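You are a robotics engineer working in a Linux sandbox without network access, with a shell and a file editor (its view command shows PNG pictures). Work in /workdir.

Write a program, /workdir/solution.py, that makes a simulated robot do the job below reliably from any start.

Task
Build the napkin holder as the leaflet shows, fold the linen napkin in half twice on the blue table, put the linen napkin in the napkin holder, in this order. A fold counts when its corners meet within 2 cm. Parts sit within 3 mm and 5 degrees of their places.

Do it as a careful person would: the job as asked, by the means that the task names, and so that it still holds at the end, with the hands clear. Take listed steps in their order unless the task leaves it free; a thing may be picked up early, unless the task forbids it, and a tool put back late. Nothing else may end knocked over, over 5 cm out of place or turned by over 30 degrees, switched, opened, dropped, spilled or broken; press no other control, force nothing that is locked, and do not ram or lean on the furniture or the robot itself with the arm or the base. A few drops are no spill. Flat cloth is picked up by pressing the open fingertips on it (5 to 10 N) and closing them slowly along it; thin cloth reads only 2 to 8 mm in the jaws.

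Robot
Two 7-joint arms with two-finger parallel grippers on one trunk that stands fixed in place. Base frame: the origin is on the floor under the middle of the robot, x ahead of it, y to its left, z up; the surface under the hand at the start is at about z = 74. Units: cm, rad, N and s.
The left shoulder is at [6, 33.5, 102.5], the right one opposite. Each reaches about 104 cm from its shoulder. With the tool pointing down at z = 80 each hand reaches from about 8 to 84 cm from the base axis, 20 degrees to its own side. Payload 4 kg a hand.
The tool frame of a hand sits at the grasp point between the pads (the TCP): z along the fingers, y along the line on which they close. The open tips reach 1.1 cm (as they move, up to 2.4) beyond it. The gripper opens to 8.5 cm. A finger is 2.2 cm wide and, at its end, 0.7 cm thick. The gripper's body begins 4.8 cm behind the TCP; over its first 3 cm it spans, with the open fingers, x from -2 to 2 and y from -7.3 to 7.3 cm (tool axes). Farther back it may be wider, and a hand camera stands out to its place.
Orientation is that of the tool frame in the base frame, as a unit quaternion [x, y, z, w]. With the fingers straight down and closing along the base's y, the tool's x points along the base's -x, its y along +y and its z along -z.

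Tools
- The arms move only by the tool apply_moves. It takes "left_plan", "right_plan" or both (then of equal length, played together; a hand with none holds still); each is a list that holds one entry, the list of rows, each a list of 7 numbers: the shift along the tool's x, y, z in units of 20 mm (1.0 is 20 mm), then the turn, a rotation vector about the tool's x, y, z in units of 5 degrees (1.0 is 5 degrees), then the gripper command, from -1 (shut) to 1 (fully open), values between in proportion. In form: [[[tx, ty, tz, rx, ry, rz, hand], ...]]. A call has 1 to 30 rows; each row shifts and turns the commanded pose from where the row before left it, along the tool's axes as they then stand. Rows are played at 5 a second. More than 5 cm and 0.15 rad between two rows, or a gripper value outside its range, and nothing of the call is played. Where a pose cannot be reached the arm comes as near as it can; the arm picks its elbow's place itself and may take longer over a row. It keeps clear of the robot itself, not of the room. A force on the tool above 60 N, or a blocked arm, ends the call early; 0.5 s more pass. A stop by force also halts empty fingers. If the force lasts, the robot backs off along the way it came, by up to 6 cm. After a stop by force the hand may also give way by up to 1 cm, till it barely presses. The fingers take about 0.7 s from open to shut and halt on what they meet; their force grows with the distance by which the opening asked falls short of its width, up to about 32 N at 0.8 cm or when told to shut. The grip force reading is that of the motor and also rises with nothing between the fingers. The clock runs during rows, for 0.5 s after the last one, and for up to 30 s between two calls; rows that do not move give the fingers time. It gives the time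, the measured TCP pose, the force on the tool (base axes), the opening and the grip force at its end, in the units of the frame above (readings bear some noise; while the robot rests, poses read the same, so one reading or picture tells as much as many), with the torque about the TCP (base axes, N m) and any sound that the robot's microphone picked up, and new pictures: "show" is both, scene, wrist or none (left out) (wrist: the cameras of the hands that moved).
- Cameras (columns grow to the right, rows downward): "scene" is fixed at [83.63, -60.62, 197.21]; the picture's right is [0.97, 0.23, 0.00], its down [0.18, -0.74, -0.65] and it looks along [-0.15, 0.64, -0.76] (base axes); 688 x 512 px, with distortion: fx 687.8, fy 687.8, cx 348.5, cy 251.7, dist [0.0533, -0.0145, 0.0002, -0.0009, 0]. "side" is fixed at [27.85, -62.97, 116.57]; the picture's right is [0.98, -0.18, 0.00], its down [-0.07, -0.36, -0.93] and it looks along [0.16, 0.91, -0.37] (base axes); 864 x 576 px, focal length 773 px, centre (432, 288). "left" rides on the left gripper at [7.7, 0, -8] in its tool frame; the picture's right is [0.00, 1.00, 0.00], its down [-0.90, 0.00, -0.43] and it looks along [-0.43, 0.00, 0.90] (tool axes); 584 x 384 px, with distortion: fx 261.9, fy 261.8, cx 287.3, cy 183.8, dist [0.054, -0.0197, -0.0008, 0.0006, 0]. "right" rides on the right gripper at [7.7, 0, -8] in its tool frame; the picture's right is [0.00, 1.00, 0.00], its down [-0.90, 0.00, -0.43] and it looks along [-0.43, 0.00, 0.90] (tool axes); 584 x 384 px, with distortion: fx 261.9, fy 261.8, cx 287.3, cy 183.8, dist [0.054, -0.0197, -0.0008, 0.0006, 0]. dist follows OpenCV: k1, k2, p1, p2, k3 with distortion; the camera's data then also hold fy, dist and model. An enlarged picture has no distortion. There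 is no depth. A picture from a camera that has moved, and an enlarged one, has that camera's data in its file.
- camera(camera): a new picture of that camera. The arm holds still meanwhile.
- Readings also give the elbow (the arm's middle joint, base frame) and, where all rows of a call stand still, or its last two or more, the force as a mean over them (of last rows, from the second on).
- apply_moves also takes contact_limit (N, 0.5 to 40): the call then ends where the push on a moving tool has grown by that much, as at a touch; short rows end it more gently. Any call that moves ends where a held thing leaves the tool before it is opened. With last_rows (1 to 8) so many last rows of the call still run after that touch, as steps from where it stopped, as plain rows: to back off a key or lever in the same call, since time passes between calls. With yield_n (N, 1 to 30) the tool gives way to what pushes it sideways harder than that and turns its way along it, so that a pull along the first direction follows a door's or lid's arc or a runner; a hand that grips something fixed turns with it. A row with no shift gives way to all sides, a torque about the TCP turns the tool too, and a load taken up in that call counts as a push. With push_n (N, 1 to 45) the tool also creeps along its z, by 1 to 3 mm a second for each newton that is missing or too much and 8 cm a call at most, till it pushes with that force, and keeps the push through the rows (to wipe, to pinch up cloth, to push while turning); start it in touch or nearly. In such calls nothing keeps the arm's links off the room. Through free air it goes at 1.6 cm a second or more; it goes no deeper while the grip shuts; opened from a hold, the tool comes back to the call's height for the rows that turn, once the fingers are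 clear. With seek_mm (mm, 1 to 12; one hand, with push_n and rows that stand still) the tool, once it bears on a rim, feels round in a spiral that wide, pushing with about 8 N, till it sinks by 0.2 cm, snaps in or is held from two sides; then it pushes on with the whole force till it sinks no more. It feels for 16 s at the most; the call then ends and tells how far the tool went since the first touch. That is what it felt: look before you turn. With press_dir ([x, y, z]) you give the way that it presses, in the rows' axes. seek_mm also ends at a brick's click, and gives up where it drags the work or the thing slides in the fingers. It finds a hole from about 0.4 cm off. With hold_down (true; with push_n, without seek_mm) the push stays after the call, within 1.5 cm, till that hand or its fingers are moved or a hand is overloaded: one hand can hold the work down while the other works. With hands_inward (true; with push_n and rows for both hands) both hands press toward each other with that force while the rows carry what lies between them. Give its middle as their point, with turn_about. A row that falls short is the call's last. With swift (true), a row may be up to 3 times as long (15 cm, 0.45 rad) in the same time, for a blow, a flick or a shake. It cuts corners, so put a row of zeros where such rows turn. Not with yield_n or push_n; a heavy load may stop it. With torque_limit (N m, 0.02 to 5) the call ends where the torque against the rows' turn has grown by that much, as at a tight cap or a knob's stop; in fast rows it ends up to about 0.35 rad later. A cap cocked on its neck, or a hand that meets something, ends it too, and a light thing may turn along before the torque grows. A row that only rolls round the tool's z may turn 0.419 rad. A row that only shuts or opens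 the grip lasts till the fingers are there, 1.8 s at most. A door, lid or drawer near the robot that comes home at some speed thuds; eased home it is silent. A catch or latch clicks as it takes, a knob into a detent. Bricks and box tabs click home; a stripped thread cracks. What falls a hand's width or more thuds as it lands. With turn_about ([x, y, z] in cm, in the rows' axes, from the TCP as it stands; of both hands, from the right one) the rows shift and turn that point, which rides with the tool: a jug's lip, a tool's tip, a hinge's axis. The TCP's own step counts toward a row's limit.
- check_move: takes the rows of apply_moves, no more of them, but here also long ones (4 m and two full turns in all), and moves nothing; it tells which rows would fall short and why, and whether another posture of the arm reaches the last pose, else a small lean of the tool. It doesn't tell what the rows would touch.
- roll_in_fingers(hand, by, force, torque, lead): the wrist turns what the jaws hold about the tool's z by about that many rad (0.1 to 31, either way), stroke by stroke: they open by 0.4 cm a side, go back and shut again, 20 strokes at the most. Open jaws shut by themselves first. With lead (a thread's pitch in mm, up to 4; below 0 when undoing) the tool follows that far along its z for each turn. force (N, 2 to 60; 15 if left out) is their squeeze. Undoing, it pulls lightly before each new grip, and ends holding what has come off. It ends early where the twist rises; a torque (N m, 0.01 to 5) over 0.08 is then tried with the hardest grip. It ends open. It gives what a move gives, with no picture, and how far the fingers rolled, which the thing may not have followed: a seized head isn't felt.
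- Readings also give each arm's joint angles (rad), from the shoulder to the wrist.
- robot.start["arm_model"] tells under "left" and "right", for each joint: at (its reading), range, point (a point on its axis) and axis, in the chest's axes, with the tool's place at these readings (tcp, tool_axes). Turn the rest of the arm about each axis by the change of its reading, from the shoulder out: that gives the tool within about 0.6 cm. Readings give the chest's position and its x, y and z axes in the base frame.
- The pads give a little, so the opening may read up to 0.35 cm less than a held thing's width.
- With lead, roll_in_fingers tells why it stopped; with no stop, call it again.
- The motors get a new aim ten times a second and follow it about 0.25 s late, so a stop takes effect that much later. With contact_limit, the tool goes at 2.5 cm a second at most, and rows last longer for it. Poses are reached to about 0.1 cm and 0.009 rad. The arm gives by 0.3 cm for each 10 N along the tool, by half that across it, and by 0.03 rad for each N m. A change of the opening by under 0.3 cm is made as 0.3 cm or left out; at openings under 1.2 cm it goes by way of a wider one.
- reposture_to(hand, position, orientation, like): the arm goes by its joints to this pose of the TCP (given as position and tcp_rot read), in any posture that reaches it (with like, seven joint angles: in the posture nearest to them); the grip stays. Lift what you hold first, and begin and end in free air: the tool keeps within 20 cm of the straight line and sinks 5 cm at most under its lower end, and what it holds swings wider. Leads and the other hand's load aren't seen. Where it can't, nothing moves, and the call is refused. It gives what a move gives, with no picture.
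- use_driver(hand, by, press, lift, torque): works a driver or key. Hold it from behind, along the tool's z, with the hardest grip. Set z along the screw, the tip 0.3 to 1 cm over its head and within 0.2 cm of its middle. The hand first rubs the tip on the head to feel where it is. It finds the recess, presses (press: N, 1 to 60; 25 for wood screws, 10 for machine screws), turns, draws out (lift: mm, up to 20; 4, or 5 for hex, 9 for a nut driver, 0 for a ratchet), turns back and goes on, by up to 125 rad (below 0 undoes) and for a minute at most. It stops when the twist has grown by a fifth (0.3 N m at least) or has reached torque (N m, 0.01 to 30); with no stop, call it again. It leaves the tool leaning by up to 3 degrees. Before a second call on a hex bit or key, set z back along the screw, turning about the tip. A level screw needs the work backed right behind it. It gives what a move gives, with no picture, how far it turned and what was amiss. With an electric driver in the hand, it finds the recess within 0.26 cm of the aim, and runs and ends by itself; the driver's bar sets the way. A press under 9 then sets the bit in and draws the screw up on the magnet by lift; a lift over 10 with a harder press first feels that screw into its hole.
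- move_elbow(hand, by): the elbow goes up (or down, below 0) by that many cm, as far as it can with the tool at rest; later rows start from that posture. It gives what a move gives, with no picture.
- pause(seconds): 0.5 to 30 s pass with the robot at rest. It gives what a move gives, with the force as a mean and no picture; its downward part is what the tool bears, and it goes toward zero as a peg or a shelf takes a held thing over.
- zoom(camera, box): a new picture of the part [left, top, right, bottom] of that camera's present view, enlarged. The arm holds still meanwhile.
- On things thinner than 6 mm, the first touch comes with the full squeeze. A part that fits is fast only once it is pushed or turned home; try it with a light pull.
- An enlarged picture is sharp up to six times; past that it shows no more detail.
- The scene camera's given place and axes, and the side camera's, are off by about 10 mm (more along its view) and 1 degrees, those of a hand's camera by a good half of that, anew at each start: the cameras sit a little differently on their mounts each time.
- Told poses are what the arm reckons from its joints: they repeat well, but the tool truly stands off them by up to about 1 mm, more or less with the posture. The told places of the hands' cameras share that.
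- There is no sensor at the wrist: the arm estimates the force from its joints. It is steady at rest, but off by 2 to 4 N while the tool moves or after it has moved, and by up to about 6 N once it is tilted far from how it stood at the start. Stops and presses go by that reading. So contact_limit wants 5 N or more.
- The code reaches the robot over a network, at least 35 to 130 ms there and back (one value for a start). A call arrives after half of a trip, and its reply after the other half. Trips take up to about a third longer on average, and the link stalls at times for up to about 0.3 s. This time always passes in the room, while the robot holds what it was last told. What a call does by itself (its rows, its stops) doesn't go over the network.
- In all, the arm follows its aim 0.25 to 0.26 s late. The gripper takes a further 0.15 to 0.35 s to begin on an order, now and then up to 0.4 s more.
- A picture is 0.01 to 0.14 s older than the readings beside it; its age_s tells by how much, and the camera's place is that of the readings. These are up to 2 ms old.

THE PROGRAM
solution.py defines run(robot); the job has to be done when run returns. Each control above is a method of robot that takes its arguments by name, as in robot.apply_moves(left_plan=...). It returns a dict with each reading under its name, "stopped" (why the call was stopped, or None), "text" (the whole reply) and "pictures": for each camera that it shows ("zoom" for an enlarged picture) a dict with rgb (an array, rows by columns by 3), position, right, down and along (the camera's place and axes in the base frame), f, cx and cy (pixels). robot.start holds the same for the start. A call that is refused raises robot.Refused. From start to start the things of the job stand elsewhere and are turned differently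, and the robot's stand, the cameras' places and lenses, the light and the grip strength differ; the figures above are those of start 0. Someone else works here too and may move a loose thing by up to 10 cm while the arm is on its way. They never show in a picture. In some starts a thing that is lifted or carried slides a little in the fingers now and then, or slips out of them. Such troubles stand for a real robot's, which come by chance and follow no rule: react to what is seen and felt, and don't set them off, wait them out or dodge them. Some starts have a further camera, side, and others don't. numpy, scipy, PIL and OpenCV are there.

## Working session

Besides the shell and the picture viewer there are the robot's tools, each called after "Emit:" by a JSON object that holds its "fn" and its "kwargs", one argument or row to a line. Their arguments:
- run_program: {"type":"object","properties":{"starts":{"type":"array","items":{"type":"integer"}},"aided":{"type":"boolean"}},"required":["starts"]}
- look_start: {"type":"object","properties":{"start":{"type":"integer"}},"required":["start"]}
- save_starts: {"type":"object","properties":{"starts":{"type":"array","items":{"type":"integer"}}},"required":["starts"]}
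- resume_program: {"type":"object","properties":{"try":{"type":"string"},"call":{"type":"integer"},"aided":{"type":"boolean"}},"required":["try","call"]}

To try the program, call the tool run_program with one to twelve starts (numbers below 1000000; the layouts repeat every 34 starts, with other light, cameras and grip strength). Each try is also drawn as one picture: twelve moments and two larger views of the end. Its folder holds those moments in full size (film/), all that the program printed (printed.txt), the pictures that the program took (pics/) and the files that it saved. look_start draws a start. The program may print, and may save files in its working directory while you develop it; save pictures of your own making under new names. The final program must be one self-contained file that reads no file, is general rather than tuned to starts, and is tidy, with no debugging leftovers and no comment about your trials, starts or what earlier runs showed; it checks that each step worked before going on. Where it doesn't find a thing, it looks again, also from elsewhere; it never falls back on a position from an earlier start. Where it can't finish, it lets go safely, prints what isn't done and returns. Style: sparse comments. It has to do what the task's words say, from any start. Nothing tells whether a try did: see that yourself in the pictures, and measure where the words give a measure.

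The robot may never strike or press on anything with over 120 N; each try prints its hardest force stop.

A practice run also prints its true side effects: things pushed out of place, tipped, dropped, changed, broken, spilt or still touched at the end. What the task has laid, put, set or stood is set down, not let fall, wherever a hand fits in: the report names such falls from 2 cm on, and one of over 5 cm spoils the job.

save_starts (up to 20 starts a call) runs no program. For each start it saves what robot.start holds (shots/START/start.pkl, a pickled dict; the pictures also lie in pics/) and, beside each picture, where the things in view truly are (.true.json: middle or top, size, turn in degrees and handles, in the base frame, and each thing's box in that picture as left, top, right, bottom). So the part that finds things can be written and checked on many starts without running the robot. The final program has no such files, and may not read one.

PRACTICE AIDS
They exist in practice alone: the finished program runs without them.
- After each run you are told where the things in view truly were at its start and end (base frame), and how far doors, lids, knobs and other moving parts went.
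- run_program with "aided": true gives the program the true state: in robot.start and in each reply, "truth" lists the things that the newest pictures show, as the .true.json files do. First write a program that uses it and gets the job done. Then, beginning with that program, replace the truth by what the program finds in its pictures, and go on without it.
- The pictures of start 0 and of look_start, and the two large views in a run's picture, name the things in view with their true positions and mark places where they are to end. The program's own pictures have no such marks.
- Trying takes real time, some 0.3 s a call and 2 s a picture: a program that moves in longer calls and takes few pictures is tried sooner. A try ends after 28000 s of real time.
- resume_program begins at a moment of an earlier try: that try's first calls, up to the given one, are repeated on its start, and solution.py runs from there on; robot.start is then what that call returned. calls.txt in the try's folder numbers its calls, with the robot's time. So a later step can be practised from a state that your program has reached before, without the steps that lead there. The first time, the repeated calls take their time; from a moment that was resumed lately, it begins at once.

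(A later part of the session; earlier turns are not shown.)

```bash
cd /workdir; cat src/base.py; cat src/cloth.py; cat exp.py; cat src/dbg.py
```

```text
import math
import time

import cv2
import numpy as np
from scipy import ndimage, optimize
from scipy.spatial.transform import Rotation as Rot

UP = np.array([0.0, 0.0, 1.0])


class Trouble(Exception):
    pass


def unit(v):
    v = np.asarray(v, float)
    return v / (np.linalg.norm(v) + 1e-12)


def dist(a, b):
    return float(np.linalg.norm(np.asarray(a, float) - np.asarray(b, float)))


def wrap(a, period=2 * math.pi):
    return (a + period / 2) % period - period / 2


def heading(a):
    return np.array([math.cos(a), math.sin(a)])


def angle_of(v):
    return math.atan2(v[1], v[0])


def perp(v):
    return np.array([-v[1], v[0]])


def spun(v, a):
    return np.asarray(v) * math.cos(a) + perp(v) * math.sin(a)


def at(xy, z):
    return np.array([xy[0], xy[1], z], float)


def turn(axis, a):
    return Rot.from_rotvec(unit(axis) * a).as_matrix()


def rotvec(R):
    return Rot.from_matrix(R).as_rotvec()


def down(yaw, tilt=(0.0, 0.0)):
    """Fingers down with the camera looking along yaw; tilt (rad, level vector) swings the tips that way."""
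    return Rot.from_rotvec([tilt[1], -tilt[0], 0]).as_matrix() @ turn(UP, yaw) @ np.diag([-1.0, 1.0, -1.0])


def split(R):
    """The yaw and tilt of tool axes."""
    tilt = unit(R[:2, 2]) * math.acos(np.clip(-R[2, 2], -1, 1))
    return angle_of(-(down(0, tilt) @ np.diag([-1.0, 1.0, -1.0])).T @ R[:, 0]), tilt


def tip_reach(width):
    """How far the fingertips stand beyond the TCP at this opening."""
    return math.sqrt(5.715 ** 2 - (width / 2 - 0.49) ** 2) - 3.25


class Leg:
    def __init__(self, p, shift, yaw, change, tilt, bend, level):
        self.p, self.shift, self.yaw, self.change, self.tilt, self.bend, self.level = p, shift, yaw, change, tilt, bend, level
        self.length, self.angle = np.linalg.norm(shift), abs(change) + np.linalg.norm(bend)

    def pose(self, t):
        lean = self.tilt + self.bend * t
        if self.level:
            lean = (1 - t) * spun(self.tilt, self.change * t) + t * spun(self.tilt + self.bend, self.change * (t - 1))
        return self.p + self.shift * t, down(self.yaw + self.change * t, lean)


class Arm:
    def __init__(self, rig, name):
        self.rig, self.name = rig, name
        self.width = 8.5
        self.shoulder = np.array([6.0, 33.5 if name == "left" else -33.5, 102.5])
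        self.roll_sign = -1 if name == "left" else 1
        self.fix = np.zeros(6)

    def read(self, key):
        return self.rig.last[f"{self.name}_{key}"]

    p = property(lambda self: np.array(self.read("position"), float))
    R = property(lambda self: Rot.from_quat(self.read("tcp_rot")).as_matrix())
    q = property(lambda self: np.array(self.read("joint angles"), float))
    force = property(lambda self: np.array(self.read("ft_force"), float))
    opening = property(lambda self: float(self.read("gripper_width")))

    def rows(self, poses):
        p, R, out = self.p, self.R, []
        for pn, Rn, w in poses:
            out.append([*map(float, R.T @ (pn - p) / 2), *map(float, rotvec(R.T @ Rn) / math.radians(5)),
                        float(np.clip(w / 4.25 - 1, -1, 1))])
            p, R = pn, Rn
        return out

    def bearing(self, p):
        return angle_of(np.asarray(p)[:2] - self.shoulder[:2])

    def wrist_room(self, p, R):
        """How far the wrist's roll stays from its stop, which lies where the camera faces the shoulder."""
        return abs(wrap(split(R)[0] - self.bearing(p)))

    def stretch(self, p, R):
        """How far the wrist would stand beyond its reach."""
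        return dist(p - 31 * R[:, 2], self.shoulder) - 71

    def look(self):
        return View(self.rig.call("camera", camera=self.name)["pictures"][self.name], self.fix, self.opening)

    def unwound(self, p, R):
        return self.bearing(p) + (split(R)[0] - self.bearing(p)) % (2 * math.pi) - 2 * math.pi

    def legs(self, goals, level=False):
        """Straight legs through the goals, rolling the way the wrist can; level keeps a held thing level."""
        p, R, out = self.p, self.R, []
        yaw, tilt = split(R)
        mid = self.bearing(p) - math.pi + self.q[6] * self.roll_sign
        yaw = mid + wrap(yaw - mid)
        for pn, Rn in goals:
            pn, Rn = (p if pn is None else np.asarray(pn, float)), (R if Rn is None else Rn)
            change, bend = self.unwound(pn, Rn) - yaw, split(Rn)[1] - tilt
            if abs(wrap(change)) < 0.05 and dist(p, pn) < 12:
                change = wrap(change)
            out.append(Leg(p, pn - p, yaw, change, tilt, bend, level))
            p, R, yaw, tilt = pn, Rn, yaw + change, tilt + bend
        return out

    def go(self, p=None, R=None, width=None, step=4.5, spin=0.14, **kw):
        if width is not None:
            self.width = width
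        return self.via([(p, R)], step, spin, **kw)

    def via(self, goals, step=4.5, spin=0.14, level=False, **kw):
        return self.rig.move({self: goals}, step, spin, level, **kw)

    def push(self, force, rows=4, **kw):
        return self.rig.play({self: [(self.p, self.R, self.width)] * rows}, push_n=force, press_dir=[*map(float, -self.R[2])], **kw)

    def grip(self, width, rows=1, **kw):
        widths = np.linspace(self.width, width, rows + 1)[1:]
        return self.rig.play({self: [(self.p, self.R, w) for w in widths]}, **kw)


class Rig:
    def __init__(self, robot):
        self.robot = robot
        self.last = dict(robot.start)
        self.left, self.right = Arm(self, "left"), Arm(self, "right")

    def call(self, name, **kw):
        reply = getattr(self.robot, name)(**kw)
        self.last.update(reply)
        return reply

    def move(self, goals, step=4.5, spin=0.14, level=False, **kw):
        """Moves one or both hands through their goals, in step with each other."""
        paths = {arm: [] for arm in goals}
        for k, legs in enumerate(zip(*(arm.legs(g, level) for arm, g in goals.items()))):
            if k == 0 or any(leg.length > 0.2 or leg.angle > 0.002 for leg in legs):
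                n = max(1, math.ceil(max(max(leg.length / step, leg.angle / spin) for leg in legs)))
                for arm, leg in zip(goals, legs):
                    paths[arm] += [(*leg.pose(t), arm.width) for t in np.arange(1, n + 1) / n]
        return self.play(paths, **kw)

    def play(self, paths, **kw):
        """Plays pose lists for one or both arms; gives the reason for a stop, if any."""
        n = max(map(len, paths.values()))
        paths = {a: ps + [ps[-1]] * (n - len(ps)) for a, ps in paths.items()}
        size = math.ceil(n / math.ceil(n / 30))
        for k in range(0, n, size):
            plans = {f"{a.name}_plan": [a.rows(ps[k:k + size])] for a, ps in paths.items()}
            reply = self.call("apply_moves", **plans, **kw)
            for a, ps in paths.items():
                a.width = ps[k:k + size][-1][2]
            if reply["stopped"]:
                return reply["stopped"]
        return None


SIDE = 35.5
QUARTER = math.pi / 2
X, Y = np.eye(2)


def tip_of(arm):
    return arm.p + arm.R[:, 2] * tip_reach(arm.opening)


def tip_pose(arm, tip, yaw, lean=(0.0, 0.0), way=None):
    """The pose with the shut fingertips at tip, leaning as given and then this way as far as the reach requires."""
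    tip = np.asarray(tip, float)
    way = heading(arm.bearing(tip)) if way is None else way
    for a in np.arange(0, 1.3, 0.02):
        R = down(yaw, np.asarray(lean) + way * a)
        if arm.stretch(tip - R[:, 2] * tip_reach(0), R) < -1:
            break
    return tip - R[:, 2] * tip_reach(0), R


def pinch_pose(arm, spot, yaw, width, least=0.0):
    """Open fingertips on the spot; the hand leans about the line on which they close, so that both touch."""
    outward = heading(yaw) @ heading(arm.bearing(spot))
    way = heading(yaw) * np.sign(outward) if abs(outward) > 0.4 or least else heading(arm.bearing(spot))
    R = tip_pose(arm, spot, yaw, way * least, way)[1]
    low_edge = at(R[:2, 0] * np.clip(-R[2, 0] * 8, -1, 1), -1.1 * abs(R[2, 0]) - (width / 2 + 0.5) * abs(R[2, 1]))
    return spot - low_edge - R[:, 2] * tip_reach(width), R


def overhead(arm, centre, height, yaw=-QUARTER):
    """The pose from which the hand's camera has this point of the table in the middle of its free field."""
    for a in np.arange(0, 0.8, 0.02):
        R = down(yaw, heading(arm.bearing(centre)) * a)
        ray = R @ [-0.25, 0, 0.99]
        p = at(centre, TABLE) + ray * height / ray[2] - R @ [7.7, 0, -8]
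        if arm.stretch(p, R) < -1:
            break
    return p, R


def yellow(view):
    return np.clip((view.warm - np.interp(view.light, (480, 700), (0.14, 0.03))) / 0.05, -1, 1).astype(np.float32)


class Outline:
    """The napkin's outline on a level plane, anticlockwise in steps of STEP."""
    STEP = 0.2

    def __init__(self, grid, mask, known):
        contours, _ = cv2.findContours(mask.astype(np.uint8), cv2.RETR_EXTERNAL, cv2.CHAIN_APPROX_NONE)
        line = max(contours, key=cv2.contourArea)[:, 0, ::-1] * grid.cell + grid.lo
        line = ndimage.gaussian_filter1d(line, 1.0, axis=0, mode="wrap")
        area = cv2.contourArea(line.astype(np.float32), True)
        line = np.vstack([line, line[:1]])[::1 if area > 0 else -1]
        run = np.r_[0, np.cumsum(np.linalg.norm(np.diff(line, axis=0), axis=1))]
        self.points = np.stack([np.interp(np.arange(0, run[-1], self.STEP), run, c) for c in line.T], 1)
        self.area, self.centre = abs(area), grid.xy[mask].mean(0)
        self.seen = grid.value(grid.grown(~known, 0.45), self.points, 1) < 0.5

    def along(self, k, by):
        return self.points[(k + np.round(np.asarray(by) / self.STEP).astype(int)) % len(self.points)]

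    def inward(self, k):
        return perp(unit(self.along(k, 1.2) - self.along(k, -1.2)))

    def straight(self, k, sense, slack=0.35):
        """How far the outline runs straight from point k, and in which direction."""
        for length in np.arange(2.0, 40, 0.4):
            line = self.along(k, sense * np.arange(0.8, length + 0.5, self.STEP))
            way = unit(line[-1] - line[0])
            if np.abs((line - line[0]) @ perp(way)).max() > slack or not self.seen[(k + sense * int(length / self.STEP)) % len(self.seen)]:
                break
        return length, unit(self.along(k, sense * min(length, 8)) - self.along(k, sense * 0.8))

    def corners(self):
        """Convex corners as (score, index); a square one that stands out between straight hems scores most."""
        ahead, behind = (np.roll(self.points, -s * 12, 0) - self.points for s in (1, -1))
        bend = wrap(np.arctan2(*ahead.T[::-1]) - np.arctan2(*-behind.T[::-1]))
        found = []
        for k in np.flatnonzero((bend == ndimage.maximum_filter1d(bend, 21, mode="wrap")) & (bend > 0.7) & self.seen):
            (a, one), (b, other) = self.straight(k, 1), self.straight(k, -1)
            found.append((min(a, b, 7) + 0.3 * min(max(a, b), 12) - 6 * abs(one @ other) + 0.4 * dist(self.points[k], self.centre), k))
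        return sorted(found, reverse=True)

    def farthest(self, way):
        return int(np.argmax(self.points @ way))

    def hem(self, through, way, half=2.0):
        """Where the outline crosses the line through a point, going this way."""
        d = self.points - through
        along = (d @ way)[(np.abs(d @ perp(way)) < half) & (d @ way > 0)]
        return through + way * np.median(along[along > along.max() - 2.5])

    def frame(self, way):
        """The middle, the axis nearest to this way and the two extents of the enclosing rectangle."""
        centre, _, degrees = cv2.minAreaRect(self.points.astype(np.float32))
        axis = spun(way, wrap(math.radians(degrees) - angle_of(way), QUARTER))
        return np.array(centre), axis, np.ptp(self.points @ axis), np.ptp(self.points @ perp(axis))
import traceback
ROUNDS=5
def run(robot):
    global OBLIQUE,INSET,WIDE,DRIFT,OPEN2
    rig=Rig(robot); k=int(abs(rig.left.p[0])*100)
    OPEN2,OBLIQUE,INSET,WIDE,DRIFT=5,[0.2,0][k%2],1.6,4.6,2.3
    log('variant',OBLIQUE,time.ctime())
    b=Builder(rig)
    try:
        try: b.build()
        except Trouble as e: log('TROUBLE',e)
        log('BUILT',len(b.filled),rig.calls,time.ctime())
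        f=Folder(rig,b.room,b.base,b.seated()); log('lane',f.lane,f.near)
        f.work()
    except Exception: log(traceback.format_exc())
    log('DONE',time.ctime())

import pickle
T0 = time.time()
NAP = False
LOG = open('log.txt', 'w')
VIEWS = []
np.set_printoptions(precision=2, suppress=True, linewidth=200)
def log(*a):
    print(*a, file=LOG, flush=True)
def truth(rig, name):
    return [t for t in rig.last.get('truth', []) if t['name'] == name and 'centre' in t]
def nap(rig):
    t = truth(rig, 'linen napkin')
    return t[0] if t else None
def st(rig, tag, arms='L'):
    o = f"[{rig.last['t']:.0f}s c{rig.calls} v{len(VIEWS)-1}] {tag}"
    for a in (rig.left, rig.right):
        if a.name[0].upper() in arms:
            o += f" {a.name[0].upper()} p={a.p} F={a.force} w={a.opening} gf={a.read('grip_force')}"
    n = nap(rig)
    if n and NAP: o += f" nap={n['own_corners']} open={n['lies_open']} top={n['top_z']}"
    log(o)
Rig.calls = 0
_call = Rig.call
def call(self, name, **kw):
    r = _call(self, name, **kw); self.calls += 1
    if 'short' in r['text'] or 'reach' in r['text']: log('   TEXT', ' | '.join(l for l in r['text'].split('\n') if 'short' in l or 'reach' in l)[:300])
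    if r.get('stopped') and ('force on the tool changed' not in r['stopped'] or 'contact_limit' not in kw): log('   STOP', r['stopped'][:200])
    if 'seek_mm' in kw: log('   SEEK', r['text'][:260].replace('\n', ' '))
    return r
Rig.call = call
_look = Arm.look
def look(self):
    v = _look(self); pic = dict(self.rig.last['pictures'][self.name]); pic['rgb'] = None
    VIEWS.append(dict(arm=self.name, pic=pic, opening=self.opening, p=self.p, R=self.R, fix=self.fix, truth=self.rig.last.get('truth'), call=self.rig.calls))
    cv2.imwrite(f'v{len(VIEWS)-1:03d}.png', v.rgb[..., ::-1])
    pickle.dump(VIEWS, open('views.pkl', 'wb'))
    return v
Arm.look = look
def err(rig, box):
    name, per = {21.2: ('side slat', 180), 2.0: ('corner post', 90), 27.8: ('napkin holder', 90)}[box.size[0]]
    T = truth(rig, name)
    if not T: return f'at {box.centre}'
    t = min(T, key=lambda t: dist(t['centre'], box.centre))
    return f"err {box.centre - t['centre']} {wrap(math.degrees(box.yaw) - t['yaw'], per):.0f} tilt {t['tilt']}/{math.degrees(math.acos(min(1,abs(box.axes[2,2])))):.1f}"
def dbg(tag, self, *a):
    rig = self.rig
    if tag == 'cal': st(rig, f'cal {a[0]:.2f} {a[1][:, :3].ravel()} {err(rig, self.base)}', '')
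    elif tag == 'parts': st(rig, 'parts ' + ' '.join(f'{b.size[0]}{b.centre}' for b in self.loose), '')
    elif tag in ('base', 'part'): st(rig, f'{tag} {a[1]:.2f} {err(rig, a[0])}', '')
    elif tag == 'grasp':
        h = self.held_box(); VIEWS[-1]['held'] = (self.held.size, self.held.centre, self.held.axes)
        st(rig, f'{tag} {a[1]:.2f} {err(rig, a[0])} moved {a[0].centre - h.centre} {np.degrees(rotvec(h.axes.T @ a[0].axes))}', '')
    elif tag == 'hover': st(rig, f'hover {self.held_box().centre - a[0].centre} lean {np.linalg.norm(split(self.arm.R)[1]):.2f}')
    elif tag == 'seek': st(rig, f'seek {self.held_box().centre - a[0].centre}')
    elif tag == 'press': st(rig, f'press {a[1]:.2f}')
    elif tag == 'lifted': st(rig, tag)
    elif tag == 'seen':
        o = a[0]; M, n, l, w = o.frame(X); VIEWS[-1]['outline'] = o.points; pickle.dump(VIEWS, open('views.pkl', 'wb'))
        st(rig, f'seen area {o.area / SIDE ** 2:.3f} M {M} a {angle_of(n):.2f} size {l:.2f} {w:.2f} hidden {np.sum(~o.seen)} {K(rig)}', '')
    elif tag == 'pinched': st(rig, 'pinched ' + ' '.join(f'{arm.name[0]} {tip_of(arm)} lean {np.linalg.norm(split(R)[1]):.2f} F {arm.force[2]} w {arm.opening}' for arm, (p, R) in a[0].items()), '')
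    elif tag in ('hung', 'in', 'end', 'got'):
        if rig.last.get('truth') is not None: rig.left.look(); rig.right.look() if tag != 'hung' else 0
        st(rig, f'{tag} w {rig.left.opening} {rig.right.opening} {K(rig)}' + (f' tip {tip_of(rig.right)}' if tag == 'got' else ''), '')
    elif tag == 'lowest': st(rig, f'lowest {a[0]} {a[1]:.2f} {K(rig)}', '')
    else: st(rig, tag + ' ' + ' '.join(map(str, a)), '')
def K(rig):
    n = nap(rig)
    if not n: return ''
    k = np.array(n['own_corners']); d = sorted(dist(k[i], k[j]) for i in range(4) for j in range(i))
    return f"K {str(k.tolist()).replace(' ','')} pairs {d[0]:.1f} {d[1]:.1f} max {d[-1]:.1f} top {n['top_z']}"
```

```bash
cd /workdir; cat src/vision.py src/parts.py
```

```text
TABLE = 74.0
BASE, SLAT, POST = np.array([27.8, 27.8, 1.8]), np.array([21.2, 1.2, 3.6]), np.array([2.0, 2.0, 4.8])
BASE_TOP, SOCKET, CHAMFER = TABLE + 1.8, 12.2, 0.1


class View:
    """One picture with its camera; fix is the camera's mounting error (shift, turn) in its own axes."""

    def __init__(self, pic, fix=None, opening=None):
        self.rgb = np.asarray(pic["rgb"])
        self.told = np.array(pic["position"], float), Rot.from_matrix(np.array([pic[k] for k in ("right", "down", "along")], float).T).as_matrix()
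        self.K = np.array([[pic["f"], 0, pic["cx"] - 0.5], [0, pic.get("fy", pic["f"]), pic["cy"] - 0.5], [0, 0, 1]])
        self.lens = np.array(pic.get("dist", np.zeros(5)), float)
        self.mount(np.zeros(6) if fix is None else fix)
        img = cv2.GaussianBlur(self.rgb.astype(np.float32), (0, 0), 0.7)
        r, g, b = cv2.split(img)
        self.light = r + g + b
        self.shade = np.sqrt(self.light)
        self.tint = r - b
        self.warm = (r - b) / (r + b + 12)
        self.colour = np.sqrt(img)
        # Sun bleaches the blue top to white, so bright pixels must be truly warm to count as a thing.
        self.thing = np.clip((self.warm - np.interp(self.light, (420, 660), (-0.08, 0.015))) / np.interp(self.light, (420, 700), (0.06, 0.02)), -1, 1).astype(np.float32)
        self.free = np.ones(r.shape, np.float32)
        if opening is not None:
            self.hide_hand(opening)

    def mount(self, fix):
        self.pos = self.told[0] + self.told[1] @ fix[:3]
        self.axes = self.told[1] @ Rot.from_rotvec(fix[3:]).as_matrix()

    def pixels(self, X):
        z = np.maximum(X[..., 2], 1e-3)
        x, y = np.clip(X[..., 0] / z, -1.5, 1.5), np.clip(X[..., 1] / z, -1.5, 1.5)
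        k1, k2, p1, p2, k3 = self.lens
        s = x * x + y * y
        radial = 1 + s * (k1 + s * (k2 + s * k3))
        u = x * radial + 2 * p1 * x * y + p2 * (s + 2 * x * x)
        v = y * radial + p1 * (s + 2 * y * y) + 2 * p2 * x * y
        return np.stack([u * self.K[0, 0] + self.K[0, 2], v * self.K[1, 1] + self.K[1, 2]], -1)

    def project(self, P):
        return self.pixels((np.asarray(P, float) - self.pos) @ self.axes)

    def rays(self, uv):
        n = cv2.undistortPoints(np.asarray(uv, float).reshape(-1, 1, 2), self.K, self.lens).reshape(-1, 2)
        return np.c_[n, np.ones(len(n))] @ self.axes.T

    def ground(self, uv, z):
        d = self.rays(uv)
        return self.pos + d * ((z - self.pos[2]) / np.minimum(d[:, 2], -1e-3))[:, None]

    def hide_hand(self, opening):
        """Masks the fingers and their links, which the hand's own camera always sees."""
        to_camera = np.array([[0, 1, 0], [-0.903, 0, -0.43], [-0.43, 0, 0.903]])
        y, tip = opening / 2, tip_reach(opening)
        for side in (1, -1):
            for box in ([(1.3, y - 0.25, tip + 0.3), (1.3, y + 1.0, tip + 0.3), (1.4, y - 0.3, tip - 4), (1.4, y + 1.5, tip - 4)],
                        [(1.7, y - 0.1, tip - 3.4), (1.7, y + 2.0, tip - 3.2), (2.2, y + 3.6, tip - 4.6), (2.2, 8.0, -7.0), (2.2, 0.3, -7.5)]):
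                pts = np.array([(s * a, side * b, c) for a, b, c in box for s in (1, -1)])
                uv = self.project(self.told[0] + (pts - [7.7, 0, -8]) @ to_camera.T @ self.told[1].T)
                cv2.fillConvexPoly(self.free, cv2.convexHull(uv.astype(np.int32)), 0)
        self.free = cv2.erode(self.free, np.ones((13, 13), np.uint8))

    def covers(self, box, uv, margin=3):
        hull = cv2.convexHull(self.project(box.corners()).astype(np.float32))
        return np.array([cv2.pointPolygonTest(hull, (float(u), float(v)), True) > -margin for u, v in uv])

    def sample(self, image, uv, outside=0.0):
        uv = np.asarray(uv, np.float32)
        grid = uv if uv.ndim == 3 else uv.reshape(-1, 1, 2)
        out = cv2.remap(image, grid[..., 0], grid[..., 1], cv2.INTER_LINEAR, borderValue=outside)
        return out.reshape(uv.shape[:-1] + image.shape[2:])


class Grid:
    """A level map of the table: rows run along x, columns along y."""

    def __init__(self, lo, hi, cell):
        self.lo, self.cell = np.array(lo, float), cell
        self.xy = np.stack(np.meshgrid(np.arange(lo[0], hi[0], cell), np.arange(lo[1], hi[1], cell), indexing="ij"), -1)

    def seen(self, view, image, z):
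        """The image laid on the plane z, and where the view covers it."""
        uv = view.project(np.dstack([self.xy, np.full(self.xy.shape[:2], z)]))
        return view.sample(image, uv), view.sample(view.free, uv) > 0.99

    def index(self, xy):
        return (np.asarray(xy, float)[..., :2] - self.lo) / self.cell

    def value(self, image, xy, outside=0.0):
        ij = np.moveaxis(self.index(xy), -1, 0)
        return ndimage.map_coordinates(image.astype(np.float32), ij.reshape(2, -1), order=1, cval=outside).reshape(ij.shape[1:])

    def fill(self, polygon, grow=0.0):
        mask = np.zeros(self.xy.shape[:2], np.uint8)
        cv2.fillPoly(mask, [np.round(self.index(polygon)[:, ::-1] * 16).astype(np.int32)], 1, shift=4)
        return self.grown(mask > 0, grow) if grow else mask > 0

    def depth(self, mask):
        return cv2.distanceTransform(mask.astype(np.uint8), cv2.DIST_L2, 5) * self.cell

    def grown(self, mask, by):
        return self.depth(~mask) <= by if by > 0 else self.depth(mask) > -by


class Box:
    def __init__(self, size, centre, axes):
        self.size, self.centre, self.axes = size, np.asarray(centre, float), axes

    yaw = property(lambda self: angle_of(self.axes[:, 0]))

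    def points(self, local):
        return self.centre + np.asarray(local, float) @ self.axes.T

    def shifted(self, x):
        """The box after a level move (x, y, yaw)."""
        return Box(self.size, self.centre + at(x, 0), turn(UP, x[2]) @ self.axes)

    def corners(self):
        return self.points(np.array(list(np.ndindex(2, 2, 2))) * self.size - self.size / 2)

    def footprint(self):
        return cv2.convexHull(self.corners()[:, :2].astype(np.float32))[:, 0]

    def gap(self, P):
        outside = np.abs((np.asarray(P, float) - self.centre) @ self.axes) - self.size / 2
        return np.linalg.norm(np.maximum(outside, 0), axis=-1) + np.minimum(outside.max(-1), 0)

    def outline(self, view):
        """Points on the outline as the view sees it, with the edge's direction and the way inward."""
        eye, half, e, out = (view.pos - self.centre) @ self.axes, self.size / 2, np.eye(3), []
        for k, i, j in ((0, 1, 2), (1, 2, 0), (2, 0, 1)):
            for a, b in ((1, 1), (1, -1), (-1, 1), (-1, -1)):
                if (a * eye[i] > half[i]) != (b * eye[j] > half[j]):
                    edge = a * half[i] * e[i] + b * half[j] * e[j]
                    out += [(edge + t * e[k], e[k], -edge) for t in np.linspace(0.25 - half[k], half[k] - 0.25, 5 + int(half[k]))]
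        return np.array(out)


HOLES = [(a * SOCKET, b * SOCKET) for a in (1, -1) for b in (1, -1)]
GROOVES = [(0, SOCKET), (0, -SOCKET), (-SOCKET, 0)]


def top_marks(sockets):
    """Points on the rims of the base and of these sockets, in the base's frame, whose +x is the open side."""
    out = []
    for c in [(0, 0)] + sockets:
        size = (2.02, 2.02) if all(c) else (21.23, 1.25) if c[1] else (1.25, 21.23) if c[0] else BASE[:2]
        for n in np.array([(1, 0), (-1, 0), (0, 1), (0, -1)]):
            across, along = np.abs(n) @ size, np.abs(perp(n)) @ size
            out += [(at(c + n * across / 2 + perp(n) * t, BASE[2] / 2 - CHAMFER), at(perp(n), 0), at(n if any(c) else -n, 0))
                    for t in np.linspace(0.35 - along / 2, along / 2 - 0.35, 5 + int(along / 2))]
    return np.array(out)


class Edges:
    """For marks on a box, the nearest places in a picture where the image rises in the marks' direction."""

    def __init__(self, view, box, marks, image, span, least, hidden_by=()):
        P, along, inward = box.points(marks[:, 0]), marks[:, 1] @ box.axes.T, marks[:, 2] @ box.axes.T
        uv = view.project(P)
        t = view.project(P + 0.05 * along) - uv
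        n = np.stack([-t[:, 1], t[:, 0]], 1) / (np.linalg.norm(t, axis=1, keepdims=True) + 1e-9)
        n *= np.sign(np.sum(n * (view.project(P + 0.05 * inward) - uv), 1))[:, None]
        s = np.arange(-span - 1, span + 1.01, 0.5)
        line = uv[:, None] + s[None, :, None] * n[:, None]
        profile = view.sample(image, line)
        rise = profile[:, 4:] - profile[:, :-4]
        if rise.ndim == 3:
            rise = np.linalg.norm(rise, axis=2)
        k = np.clip(np.argmax(rise * (1 - 0.3 * (s[2:-2] / span) ** 2), 1), 1, rise.shape[1] - 2)
        a, b, c = (rise[np.arange(len(k)), k + d] for d in (-1, 0, 1))
        offset = s[2:-2][k] + 0.25 * np.clip((a - c) / np.minimum(a - 2 * b + c, -1e-6), -2, 2)
        visible = view.sample(view.free, line[:, [0, -1]]).min(1) > 0.99
        for other in hidden_by:
            visible &= ~view.covers(other, uv)
        ok = visible & (b > least)
        self.view, self.count = view, int(visible.sum())
        self.local, self.uv, self.n = marks[ok, 0], (uv + offset[:, None] * n)[ok], n[ok]

    def errors(self, box):
        return np.sum((self.view.project(box.points(self.local)) - self.uv) * self.n, 1)


def fit(model, prior, find, spans):
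    """Fits model(x), a box, to the edges that find(box, span) gives; returns it and the share of edges that agree."""
    x = np.zeros(len(prior))
    for span in spans:
        edges = find(model(x), span)

        def errors(x):
            box = model(x)
            return np.concatenate([e.errors(box) for e in edges] + [x / prior])
        x = optimize.least_squares(errors, x, loss="cauchy", f_scale=max(span / 4, 0.6), x_scale=prior, max_nfev=12).x
    agree = np.sum(np.abs(errors(x)[:-len(x)]) < 1.5)
    return model(x), agree / max(sum(e.count for e in edges), 12)


def outline_edges(views, box, span, hidden_by=()):
    return [Edges(v, box, box.outline(v), v.tint, span, 5, hidden_by) for v in views]


def base_edges(views, base, span, sockets, hidden_by=()):
    if span > 5:
        return outline_edges(views, base, span, hidden_by)
    return [Edges(v, base, top_marks(sockets), v.shade, span, 1.2, hidden_by) for v in views]


def match(grid, image, length, width, margin, angles):
    """For each cell, how well a rectangle there covers the image and leaves its margin free, and at which angle."""
    n = math.ceil((math.hypot(length, width) / 2 + margin + 0.5) / grid.cell)
    xy = np.stack(np.mgrid[-n:n + 1, -n:n + 1], -1) * grid.cell
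    scores = []
    for a in angles:
        out = np.maximum(np.abs(xy @ heading(a)) - length / 2, np.abs(xy @ perp(heading(a))) - width / 2)
        inside, ring = np.clip(-out / grid.cell, 0, 1), (out > 0.4) & (out < 0.4 + margin)
        scores.append(cv2.filter2D(image, -1, inside / inside.sum() - 0.6 * ring / ring.sum(), borderType=cv2.BORDER_CONSTANT))
    return np.max(scores, 0), np.asarray(angles)[np.argmax(scores, 0)]


def spot_base(views):
    """The base as a wooden square with blue around it, or None."""
    grid = Grid((15, -30), (95, 70), 0.4)
    layers = [grid.seen(v, np.clip((v.warm - 0.1) / 0.15, -1, 1), BASE_TOP) for v in views]
    wood = sum(m * ok for m, ok in layers) / np.maximum(sum(ok for _, ok in layers), 1).astype(np.float32)
    score, angle = match(grid, wood, BASE[0], BASE[1], 1.5, np.radians(np.arange(0, 90, 3)))
    k = np.unravel_index(np.argmax(score), score.shape)
    return Box(BASE, at(grid.xy[k], TABLE + BASE[2] / 2), turn(UP, angle[k])) if score[k] > 0.8 else None


def face_open_side(views, base):
    """Turns the base's frame so that +x is the side without a groove."""
    def contrast(box):
        t = np.linspace(-9, 9, 19)
        groove, board = (box.points(np.c_[np.full(19, x), t, np.full(19, 0.8)]) for x in (SOCKET, SOCKET - 2))
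        seen = [v.sample(v.free, v.project(groove)) > 0.99 for v in views]
        steps = np.concatenate([(v.sample(v.shade, v.project(board)) - v.sample(v.shade, v.project(groove)))[ok] for v, ok in zip(views, seen)])
        return np.median(np.abs(steps)) if len(steps) else np.inf
    return min((base.shifted((0, 0, k * math.pi / 2)) for k in range(4)), key=contrast)


def calibrate(groups, base):
    """Fits the base together with the mounting error of each group's camera."""
    prior = np.array([3, 3, 0.3] + [0.7, 0.7, 0.7, 0.02, 0.02, 0.02] * len(groups))
    views = sum(groups, [])

    def model(x, start):
        for k, group in enumerate(groups):
            for v in group:
                v.mount(fixes[k] + x[3 + 6 * k:9 + 6 * k])
        model.x = x
        return start.shifted(x)
    fixes = np.zeros((len(groups), 6))
    base, _ = fit(lambda x: model(x, base), prior, lambda b, span: outline_edges(views, b, span), (18, 10, 6))
    fixes = fixes + model.x[3:].reshape(-1, 6)
    base = face_open_side(views, base)
    base, share = fit(lambda x: model(x, base), prior, lambda b, span: base_edges(views, b, span, HOLES + GROOVES), (4, 2, 2))
    return base, fixes + model.x[3:].reshape(-1, 6), share


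def occupied(grid, views, heights):
    """From -1 to 1: whether something other than the blue top fills these heights over each cell in every view."""
    layers = [grid.seen(v, v.thing, TABLE + z) for v in views for z in heights]
    lowest = np.sort([np.where(ok, m, 1) for m, ok in layers], 0)[:len(heights)].mean(0)
    return np.where(sum(ok for _, ok in layers) > len(heights), lowest, -1).astype(np.float32)


def settle(views, box, spans=(6, 3, 2), hidden_by=()):
    return fit(box.shifted, np.array([1.5, 1.5, 0.5]), lambda b, span: outline_edges(views, b, span, hidden_by), spans)


def spot_parts(grid, views, allowed, size, axes):
    """Boxes of this size and attitude that rest on the table, the best seen first."""
    extent, found = np.abs(axes) @ size, []
    filled = occupied(grid, views, np.linspace(0.3, extent[2] - 0.4, 3))
    score, angle = match(grid, filled, extent[0], extent[1], 0.8, np.arange(0, math.pi, 0.1 if extent[0] < 10 else 0.04))
    score[~allowed] = 0
    for _ in range(14):
        k = np.unravel_index(np.argmax(score), score.shape)
        if score[k] < 0.8:
            break
        box = Box(size, at(grid.xy[k], TABLE + extent[2] / 2), turn(UP, angle[k]) @ axes)
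        box, share = settle(views, box)
        if share > 0.55 and share + score[k] > 1.8:
            found.append((share + score[k], box))
        score[grid.fill(box.footprint(), 1.2 + extent[1] / 2)] = 0
    return [box for _, box in sorted(found, key=lambda f: -f[0])]


class Room:
    """The table top, and the leaflet that leans back at its far side."""

    def __init__(self, views):
        self.grid = grid = Grid((14, -22), (96, 112), 0.3)
        blue = np.any([(m < -0.5) & ok for m, ok in (grid.seen(v, v.thing, TABLE) for v in views)], 0)
        blue = largest(grid.grown(grid.grown(blue, -0.7), 0.7))
        self.near = float(np.percentile(grid.xy[np.argmax(blue, 0), 0, 0][blue.any(0)], 20))
        self.right = float(np.percentile(grid.xy[0, np.argmax(blue, 1), 1][blue.any(1)], 20))
        behind = grid.xy[..., 0] > self.near + 33
        blobs, n = ndimage.label(grid.grown(grid.grown(occupied(grid, views, (0.3,)) > 0, -1.5), 1.5) & behind)
        blobs = [blobs == k + 1 for k in range(n)]
        board = max(blobs, key=lambda m: np.sum(m & (grid.xy[..., 0] > self.near + 46) & (np.abs(grid.xy[..., 1] - 42) < 28)))
        cols = np.flatnonzero(board.any(0))
        front = grid.xy[np.argmax(board, 0)[cols], cols]
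        line = cv2.fitLine(front.astype(np.float32), cv2.DIST_L1, 0, 0.01, 0.01).ravel()
        self.foot, self.back = line[2:], perp(line[:2]) * np.sign(perp(line[:2])[0])
        along = (front[np.abs((front - self.foot) @ self.back) < 1.5] - self.foot) @ perp(self.back)
        self.ends = min(along.min(), along.max() - 42), max(along.max(), along.min() + 42)
        level = np.dstack([grid.xy, np.full(blue.shape, TABLE)])
        self.top = np.all((grid.xy > (self.near, self.right)) & (grid.xy < (self.near + 64, 100)), -1) & (self.leaflet_gap(level) > 0.3)

    def leaflet_gap(self, P):
        d = np.asarray(P, float) - at(self.foot, TABLE)
        along = d[..., :2] @ perp(self.back)
        return np.max([d @ at(-0.81 * self.back, 0.59), self.ends[0] - along, along - self.ends[1], d[..., 2] - 27], 0)


def largest(mask):
    blobs, n = ndimage.label(mask)
    return blobs == 1 + np.argmax(np.bincount(blobs.ravel())[1:]) if n else mask
```

```bash
cd /workdir; cat src/build.py
```

```text
def hand_points(p, R, width, dense=False):
    """Points on the fingers, the gripper's body, the camera and the wrist."""
    y, tip = width / 2, tip_reach(width)
    half = [(x, y + dy, tip - dz) for x in (-1.1, 0, 1.1) for dy, dz in ((0, 0), (0.7, 0), (0.9, 1.5), (1.2, 3.2))]
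    half += [(x, b, z) for x in (-2, 2) for b, z in ((y + 3.6, tip - 5), (7.3, -5.5), (7.3, -7.8))]
    half += [(10.5, 3, -7), (10.5, 3, -12), (5, 3, -6.5)] + [(x, b, z) for x, b in ((6, 0), (4, 4), (0, 6), (-4, 4), (-6, 0)) for z in (-14, -22)]
    if dense:
        half += [(x, b, z) for x in (-2, 2) for b in (1, 2.5, 4, 5.5) for z in (-4, -5.5, -7, -8.5)]
        half += [(x, b, z) for x, b in ((-4, 0), (-3.5, 2), (-2.5, 4)) for z in np.arange(-18, -9, 1.5)]
    return p + np.array(half + [(x, -b, z) for x, b, z in half]) @ R.T


class Builder:
    """Puts the slats and posts into the base with the left hand."""

    def __init__(self, rig):
        self.rig, self.arm = rig, rig.left
        self.base = self.room = self.held = self.origin = None
        self.loose, self.filled = [], []

    def free_sockets(self, size):
        return [s for s in (GROOVES if size is SLAT else HOLES) if s not in self.filled]

    def seat(self, socket):
        size, sunk = (POST, 1.2) if all(socket) else (SLAT, 0.9)
        centre = self.base.points(at(socket, (BASE[2] + size[2]) / 2 - sunk))
        return Box(size, centre, self.base.axes @ turn(UP, 0 if socket[1] else math.pi / 2))

    def seated(self):
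        return [self.seat(s) for s in self.filled]

    def view_from(self, arm, p, yaw, tilt=(0, 0)):
        rise = [(at(arm.p, 92), None)] if arm.p[2] < 90 else []
        arm.width = 8.5 if arm.p[2] >= 90 else arm.width
        arm.via(rise + [(p, down(yaw, tilt))])
        return arm.look()

    def circle(self, arm, centre, yaws):
        """Views of the base from different sides, heights and leans."""
        plan = zip(yaws, (96, 101, 95, 99), (6, -6, 7, -7), (0.0, -0.25, 0.1, -0.15))
        return [self.view_from(arm, at(centre + perp(heading(yaw)) * side - heading(yaw) * lean * 20, z), yaw, heading(yaw) * lean) for yaw, z, side, lean in plan]

    def survey(self):
        stations = [((50, 26, 102), -4.7), ((56, 45, 104), -3.1), ((48, 72, 102), -1.5), ((42, 58, 102), -0.1), ((44, 38, 102), -0.7)]
        if dist(self.arm.p, stations[0][0]) > dist(self.arm.p, stations[-2][0]):
            stations.reverse()
        return [self.view_from(self.arm, p, yaw) for p, yaw in stations]

    def get_bearings(self):
        left, right = self.rig.left, self.rig.right
        first = [right.look()]
        for p, yaw in (((40, 10, 108), -0.1), ((50, -2, 108), -4.4), (None, None)):
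            self.base = spot_base(first)
            if self.base or p is None:
                break
            first.append(self.view_from(right, p, yaw))
        if not self.base:
            raise Trouble("the holder's base was not found")
        centre = self.base.centre[:2]
        theirs = first + self.circle(right, centre, (-0.2, -1.4, -2.5, -3.4))
        right.go((26, -34, 108), down(-2.5))
        survey = self.survey()
        ours = self.circle(left, centre, (-4.7, -3.6, -2.4, -1.4))
        self.base, fixes, share = calibrate([ours + survey, theirs], spot_base(ours[-2:] + theirs[-2:]) or self.base)
        dbg('cal', self, share, fixes)
        if share < 0.6:
            raise Trouble("the cameras could not be checked against the base")
        left.fix, right.fix = fixes
        self.room = Room(survey + ours + theirs)
        self.find_parts(survey)

    def find_parts(self, views):
        grid = self.room.grid
        allowed = self.room.top & ~grid.fill(self.base.footprint(), 0.3)
        self.loose = []
        for size in (SLAT, POST):
            if self.free_sockets(size):
                for box in spot_parts(grid, views, allowed, size, np.eye(3))[:len(self.free_sockets(size))]:
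                    self.loose.append(box)
                    allowed &= ~grid.fill(box.footprint(), 0.8)
        dbg('parts', self)

    def find_base(self, views):
        rough = spot_base(views)
        if rough:
            rough = rough.shifted((0, 0, wrap(rough.yaw - self.base.yaw, math.pi / 2) - (rough.yaw - self.base.yaw)))
            self.base = rough
            return self.refit_base(views, (10, 5, 3, 2))
        return False

    def refit_base(self, views, spans=(5, 3, 2)):
        hidden = self.seated() + ([self.held_box()] if self.held else [])
        sockets = self.free_sockets(SLAT) + self.free_sockets(POST)
        base, share = fit(self.base.shifted, np.array([1, 1, 0.05]), lambda b, span: base_edges(views, b, span, sockets, hidden), spans)
        dbg('base', self, base, share)
        if share > 0.6:
            self.base = base
        return share > 0.6

    def held_box(self, held=None):
        held, p, R = held or self.held, self.arm.p, self.arm.R
        return Box(held.size, p + R @ held.centre, R @ held.axes)

    @staticmethod
    def tool_for(held, box):
        R = box.axes @ held.axes.T
        return box.centre - R @ held.centre, R

    def cost(self, held, box, width, others):
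        """How awkward it is to hold the box there with this grasp; infinite where it cannot be done."""
        p, R = self.tool_for(held, box)
        stretch, room = self.arm.stretch(p + 4 * UP, R), self.arm.wrist_room(p, R)
        points = hand_points(p, R, width)
        gap = min([self.room.leaflet_gap(points).min() - 1] + [o.gap(points).min() for o in others])
        if stretch > 0.5 or room < 0.4 or gap < -0.35:
            return math.inf
        return max(0, stretch + 2) * 0.4 + 4 * max(0, 0.5 - gap) + 2 * max(0, 0.8 - room)

    def goals(self, held):
        """The seats that this grasp can fill, with their cost."""
        out, turns = [], 2 if held.size is SLAT else 4
        for socket in self.free_sockets(held.size):
            for k in range(turns):
                goal = self.seat(socket).shifted((0, 0, 2 * math.pi * k / turns))
                out.append((self.cost(held, Box(goal.size, goal.centre + UP * 0.8, goal.axes), goal.size[1] + 0.8, self.seated()), socket, goal))
        return [g for g in out if g[0] < math.inf]

    def plan(self, parts):
        """The part and the grasp that are easiest to take and to put in."""
        options = []
        for part in parts:
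            slat = part.size is SLAT
            others = [o for o in self.loose if o is not part] + self.seated() + [self.base]
            for shift in (2.0, 3.5, 5.0, 6.5) if slat else (0.0,):
                for lean in (0, 0.15, -0.15, 0.3, -0.3, 0.45, -0.45):
                    R = down(math.pi, (lean, 0))
                    p = np.array([shift, 0, part.size[2] / 2 - 1.55]) - R[:, 2] * tip_reach(part.size[1])
                    held = Box(part.size, -R.T @ p, R.T)
                    goals = self.goals(held)
                    for k in range(0, 4, 2 if slat else 1):
                        box = part.shifted((0, 0, k * math.pi / 2))
                        take = self.cost(held, box, part.size[1] + 1.6, others) + 3 * abs(lean) + 0.1 * shift
                        roll = self.arm.unwound(*self.tool_for(held, box))
                        for put, socket, goal in goals:
                            swing = abs(self.arm.unwound(*self.tool_for(held, goal)) - roll)
                            options.append((take + put + 0.1 * swing, part, box, held))
        best = min(options, key=lambda o: o[0], default=(math.inf,))
        return best[1:] if best[0] < math.inf else None

    def travel(self, p, R):
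        """Goes over everything on the table, and turns only well away from the leaflet."""
        arm, z = self.arm, max(p[2], 86)
        limit = self.room.foot[0] - (14 if self.held and self.held.size is SLAT else 4)
        start, end = (np.array([min(q[0], limit), q[1], z]) for q in (arm.p, p))
        return arm.via([(at(arm.p, max(arm.p[2], z)), None), (start, None), (end, R), (at(p, z), R), (p, R)], level=True)

    def arrive(self, p, R):
        for _ in range(3):
            self.arm.go(p, R, step=2.5)
            if dist(self.arm.p, p) < 0.07 and np.linalg.norm(rotvec(self.arm.R.T @ R)) < 0.008:
                break

    def take(self, part, box, held):
        arm, width = self.arm, part.size[1]
        others = [o for o in self.loose if o is not part]
        p, R = self.tool_for(held, box)
        arm.width = width + 3
        self.travel(p + UP * 6.5, R)
        for _ in range(2):
            found, share = settle([arm.look()], box, (12, 6, 3, 2), others)
            dbg('part', self, found, share)
            if share < 0.6:
                return False
            shift, box = dist(found.centre, box.centre), found
            p, R = self.tool_for(held, box)
            if shift < 0.6:
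                break
            arm.go(p + UP * 6.5, R)
        arm.go(p + UP * 2.2, R, width=width + 1.6)
        if arm.go(p, R, step=0.6, contact_limit=8):
            arm.go(p + UP * 8)
            return False
        arm.grip(0)
        self.loose.remove(part)
        if abs(arm.opening - width) > 0.3:
            arm.grip(width + 1.6)
            arm.go(p + UP * 8)
            return False
        R = arm.R
        self.held = Box(part.size, R.T @ (box.centre - arm.p), R.T @ box.axes)
        self.origin = box
        arm.go(arm.p + UP * 7.5, step=2.5)
        dbg('lifted', self)
        return True

    def holding(self):
        if self.held and abs(self.arm.opening - self.held.size[1]) > 0.35:
            self.held = None
        return self.held is not None

    def put_in(self):
        arm = self.arm
        for _ in range(3):
            goals = self.goals(self.held) if self.holding() else []
            if not goals:
                return False
            roll = arm.unwound(arm.p, arm.R)
            _, socket, goal = min(goals, key=lambda g: g[0] + 0.1 * abs(arm.unwound(*self.tool_for(self.held, g[2])) - roll))
            p, R = self.tool_for(self.held, goal)
            aside = at(unit(self.base.centre[:2] - goal.centre[:2]) * 4 + unit(R[:2, 0]) * 3, 0) if goal.size is SLAT else 0
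            self.travel(p + UP * 7 + aside, R)
            if not self.holding():
                return False
            yaw = goal.yaw - self.base.yaw
            if self.refit_base([arm.look()]):
                goal = self.seat(socket)
                return self.insert(socket, goal.shifted((0, 0, self.base.yaw + yaw - goal.yaw)))
            arm.go(at(self.base.centre * 0.6 + arm.p * 0.4, 102))
            self.find_base([arm.look()])
        return False

    def insert(self, socket, goal):
        arm = self.arm
        p, R = self.tool_for(self.held, goal)
        sunk = BASE_TOP - goal.centre[2] + goal.size[2] / 2
        arm.go(p + UP * 7, R)
        self.arrive(p + UP * 3.2, R)
        dbg('hover', self, goal)
        if not self.holding():
            return False
        arm.via([(p + UP * (sunk + 0.3), R)] + [(p + UP * z, R) for z in np.arange(sunk + 0.1, -0.2, -0.21)], step=0.45, contact_limit=12)
        dbg('seek', self, goal)
        if arm.p[2] - p[2] > sunk - 0.35 and self.holding():
            arm.push(10, seek_mm=3.5)
            dbg('seek', self, goal)
        if arm.p[2] - p[2] > sunk - 0.3 or not self.holding():
            arm.go(p + UP * 7, step=2)
            return False
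        return self.press_home(socket, self.held_box(), goal)

    def press_home(self, socket, part, goal):
        """Lets go, and presses with the shut fingertips, whose height then tells whether the part is home."""
        arm, R = self.arm, self.arm.R
        arm.go(arm.p + UP * 0.1, width=goal.size[1] + 0.9)
        self.held = None
        lowest = R[:, 2] * tip_reach(0) + R[:, 0] * np.clip(-R[2, 0] * 8, -0.9, 0.9)
        p = at(part.centre, goal.centre[2] + goal.size[2] / 2) - lowest
        arm.via([(arm.p + UP * 3.2, None), (p + UP * 2.2, R)])
        arm.go(p + UP * 1.4, R, width=0)
        arm.go(p - UP * 0.9, R, step=0.3, contact_limit=7)
        arm.push(20)
        proud = arm.p[2] - p[2]
        dbg('press', self, goal, proud)
        arm.go(arm.p + UP * 5)
        if abs(proud) < 0.3:
            self.filled.append(socket)
        return abs(proud) < 0.3

    def set_down(self, box):
        arm = self.arm
        p, R = self.tool_for(self.held, box)
        self.travel(p + UP * 7.5, R)
        arm.go(p + UP * 3, R)
        arm.go(p - UP * 0.6, R, step=0.4, contact_limit=9)
        arm.grip(box.size[1] + 1.6, rows=3)
        self.held = None
        arm.go(arm.p + UP * 7)
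        self.loose.append(box)

    def build(self):
        self.get_bearings()
        for _ in range(20):
            size = SLAT if self.free_sockets(SLAT) else POST
            if not self.free_sockets(size):
                return
            plan = self.plan([b for b in self.loose if b.size is size])
            if not (plan and self.take(*plan) and self.put_in()):
                dbg('failed', self)
                self.misses = getattr(self, 'misses', 0) + 1
                if self.holding():
                    self.set_down(self.origin)
                else:
                    self.find_parts(self.survey())
                if self.misses > 2: break
        raise Trouble("the holder is not complete")
```

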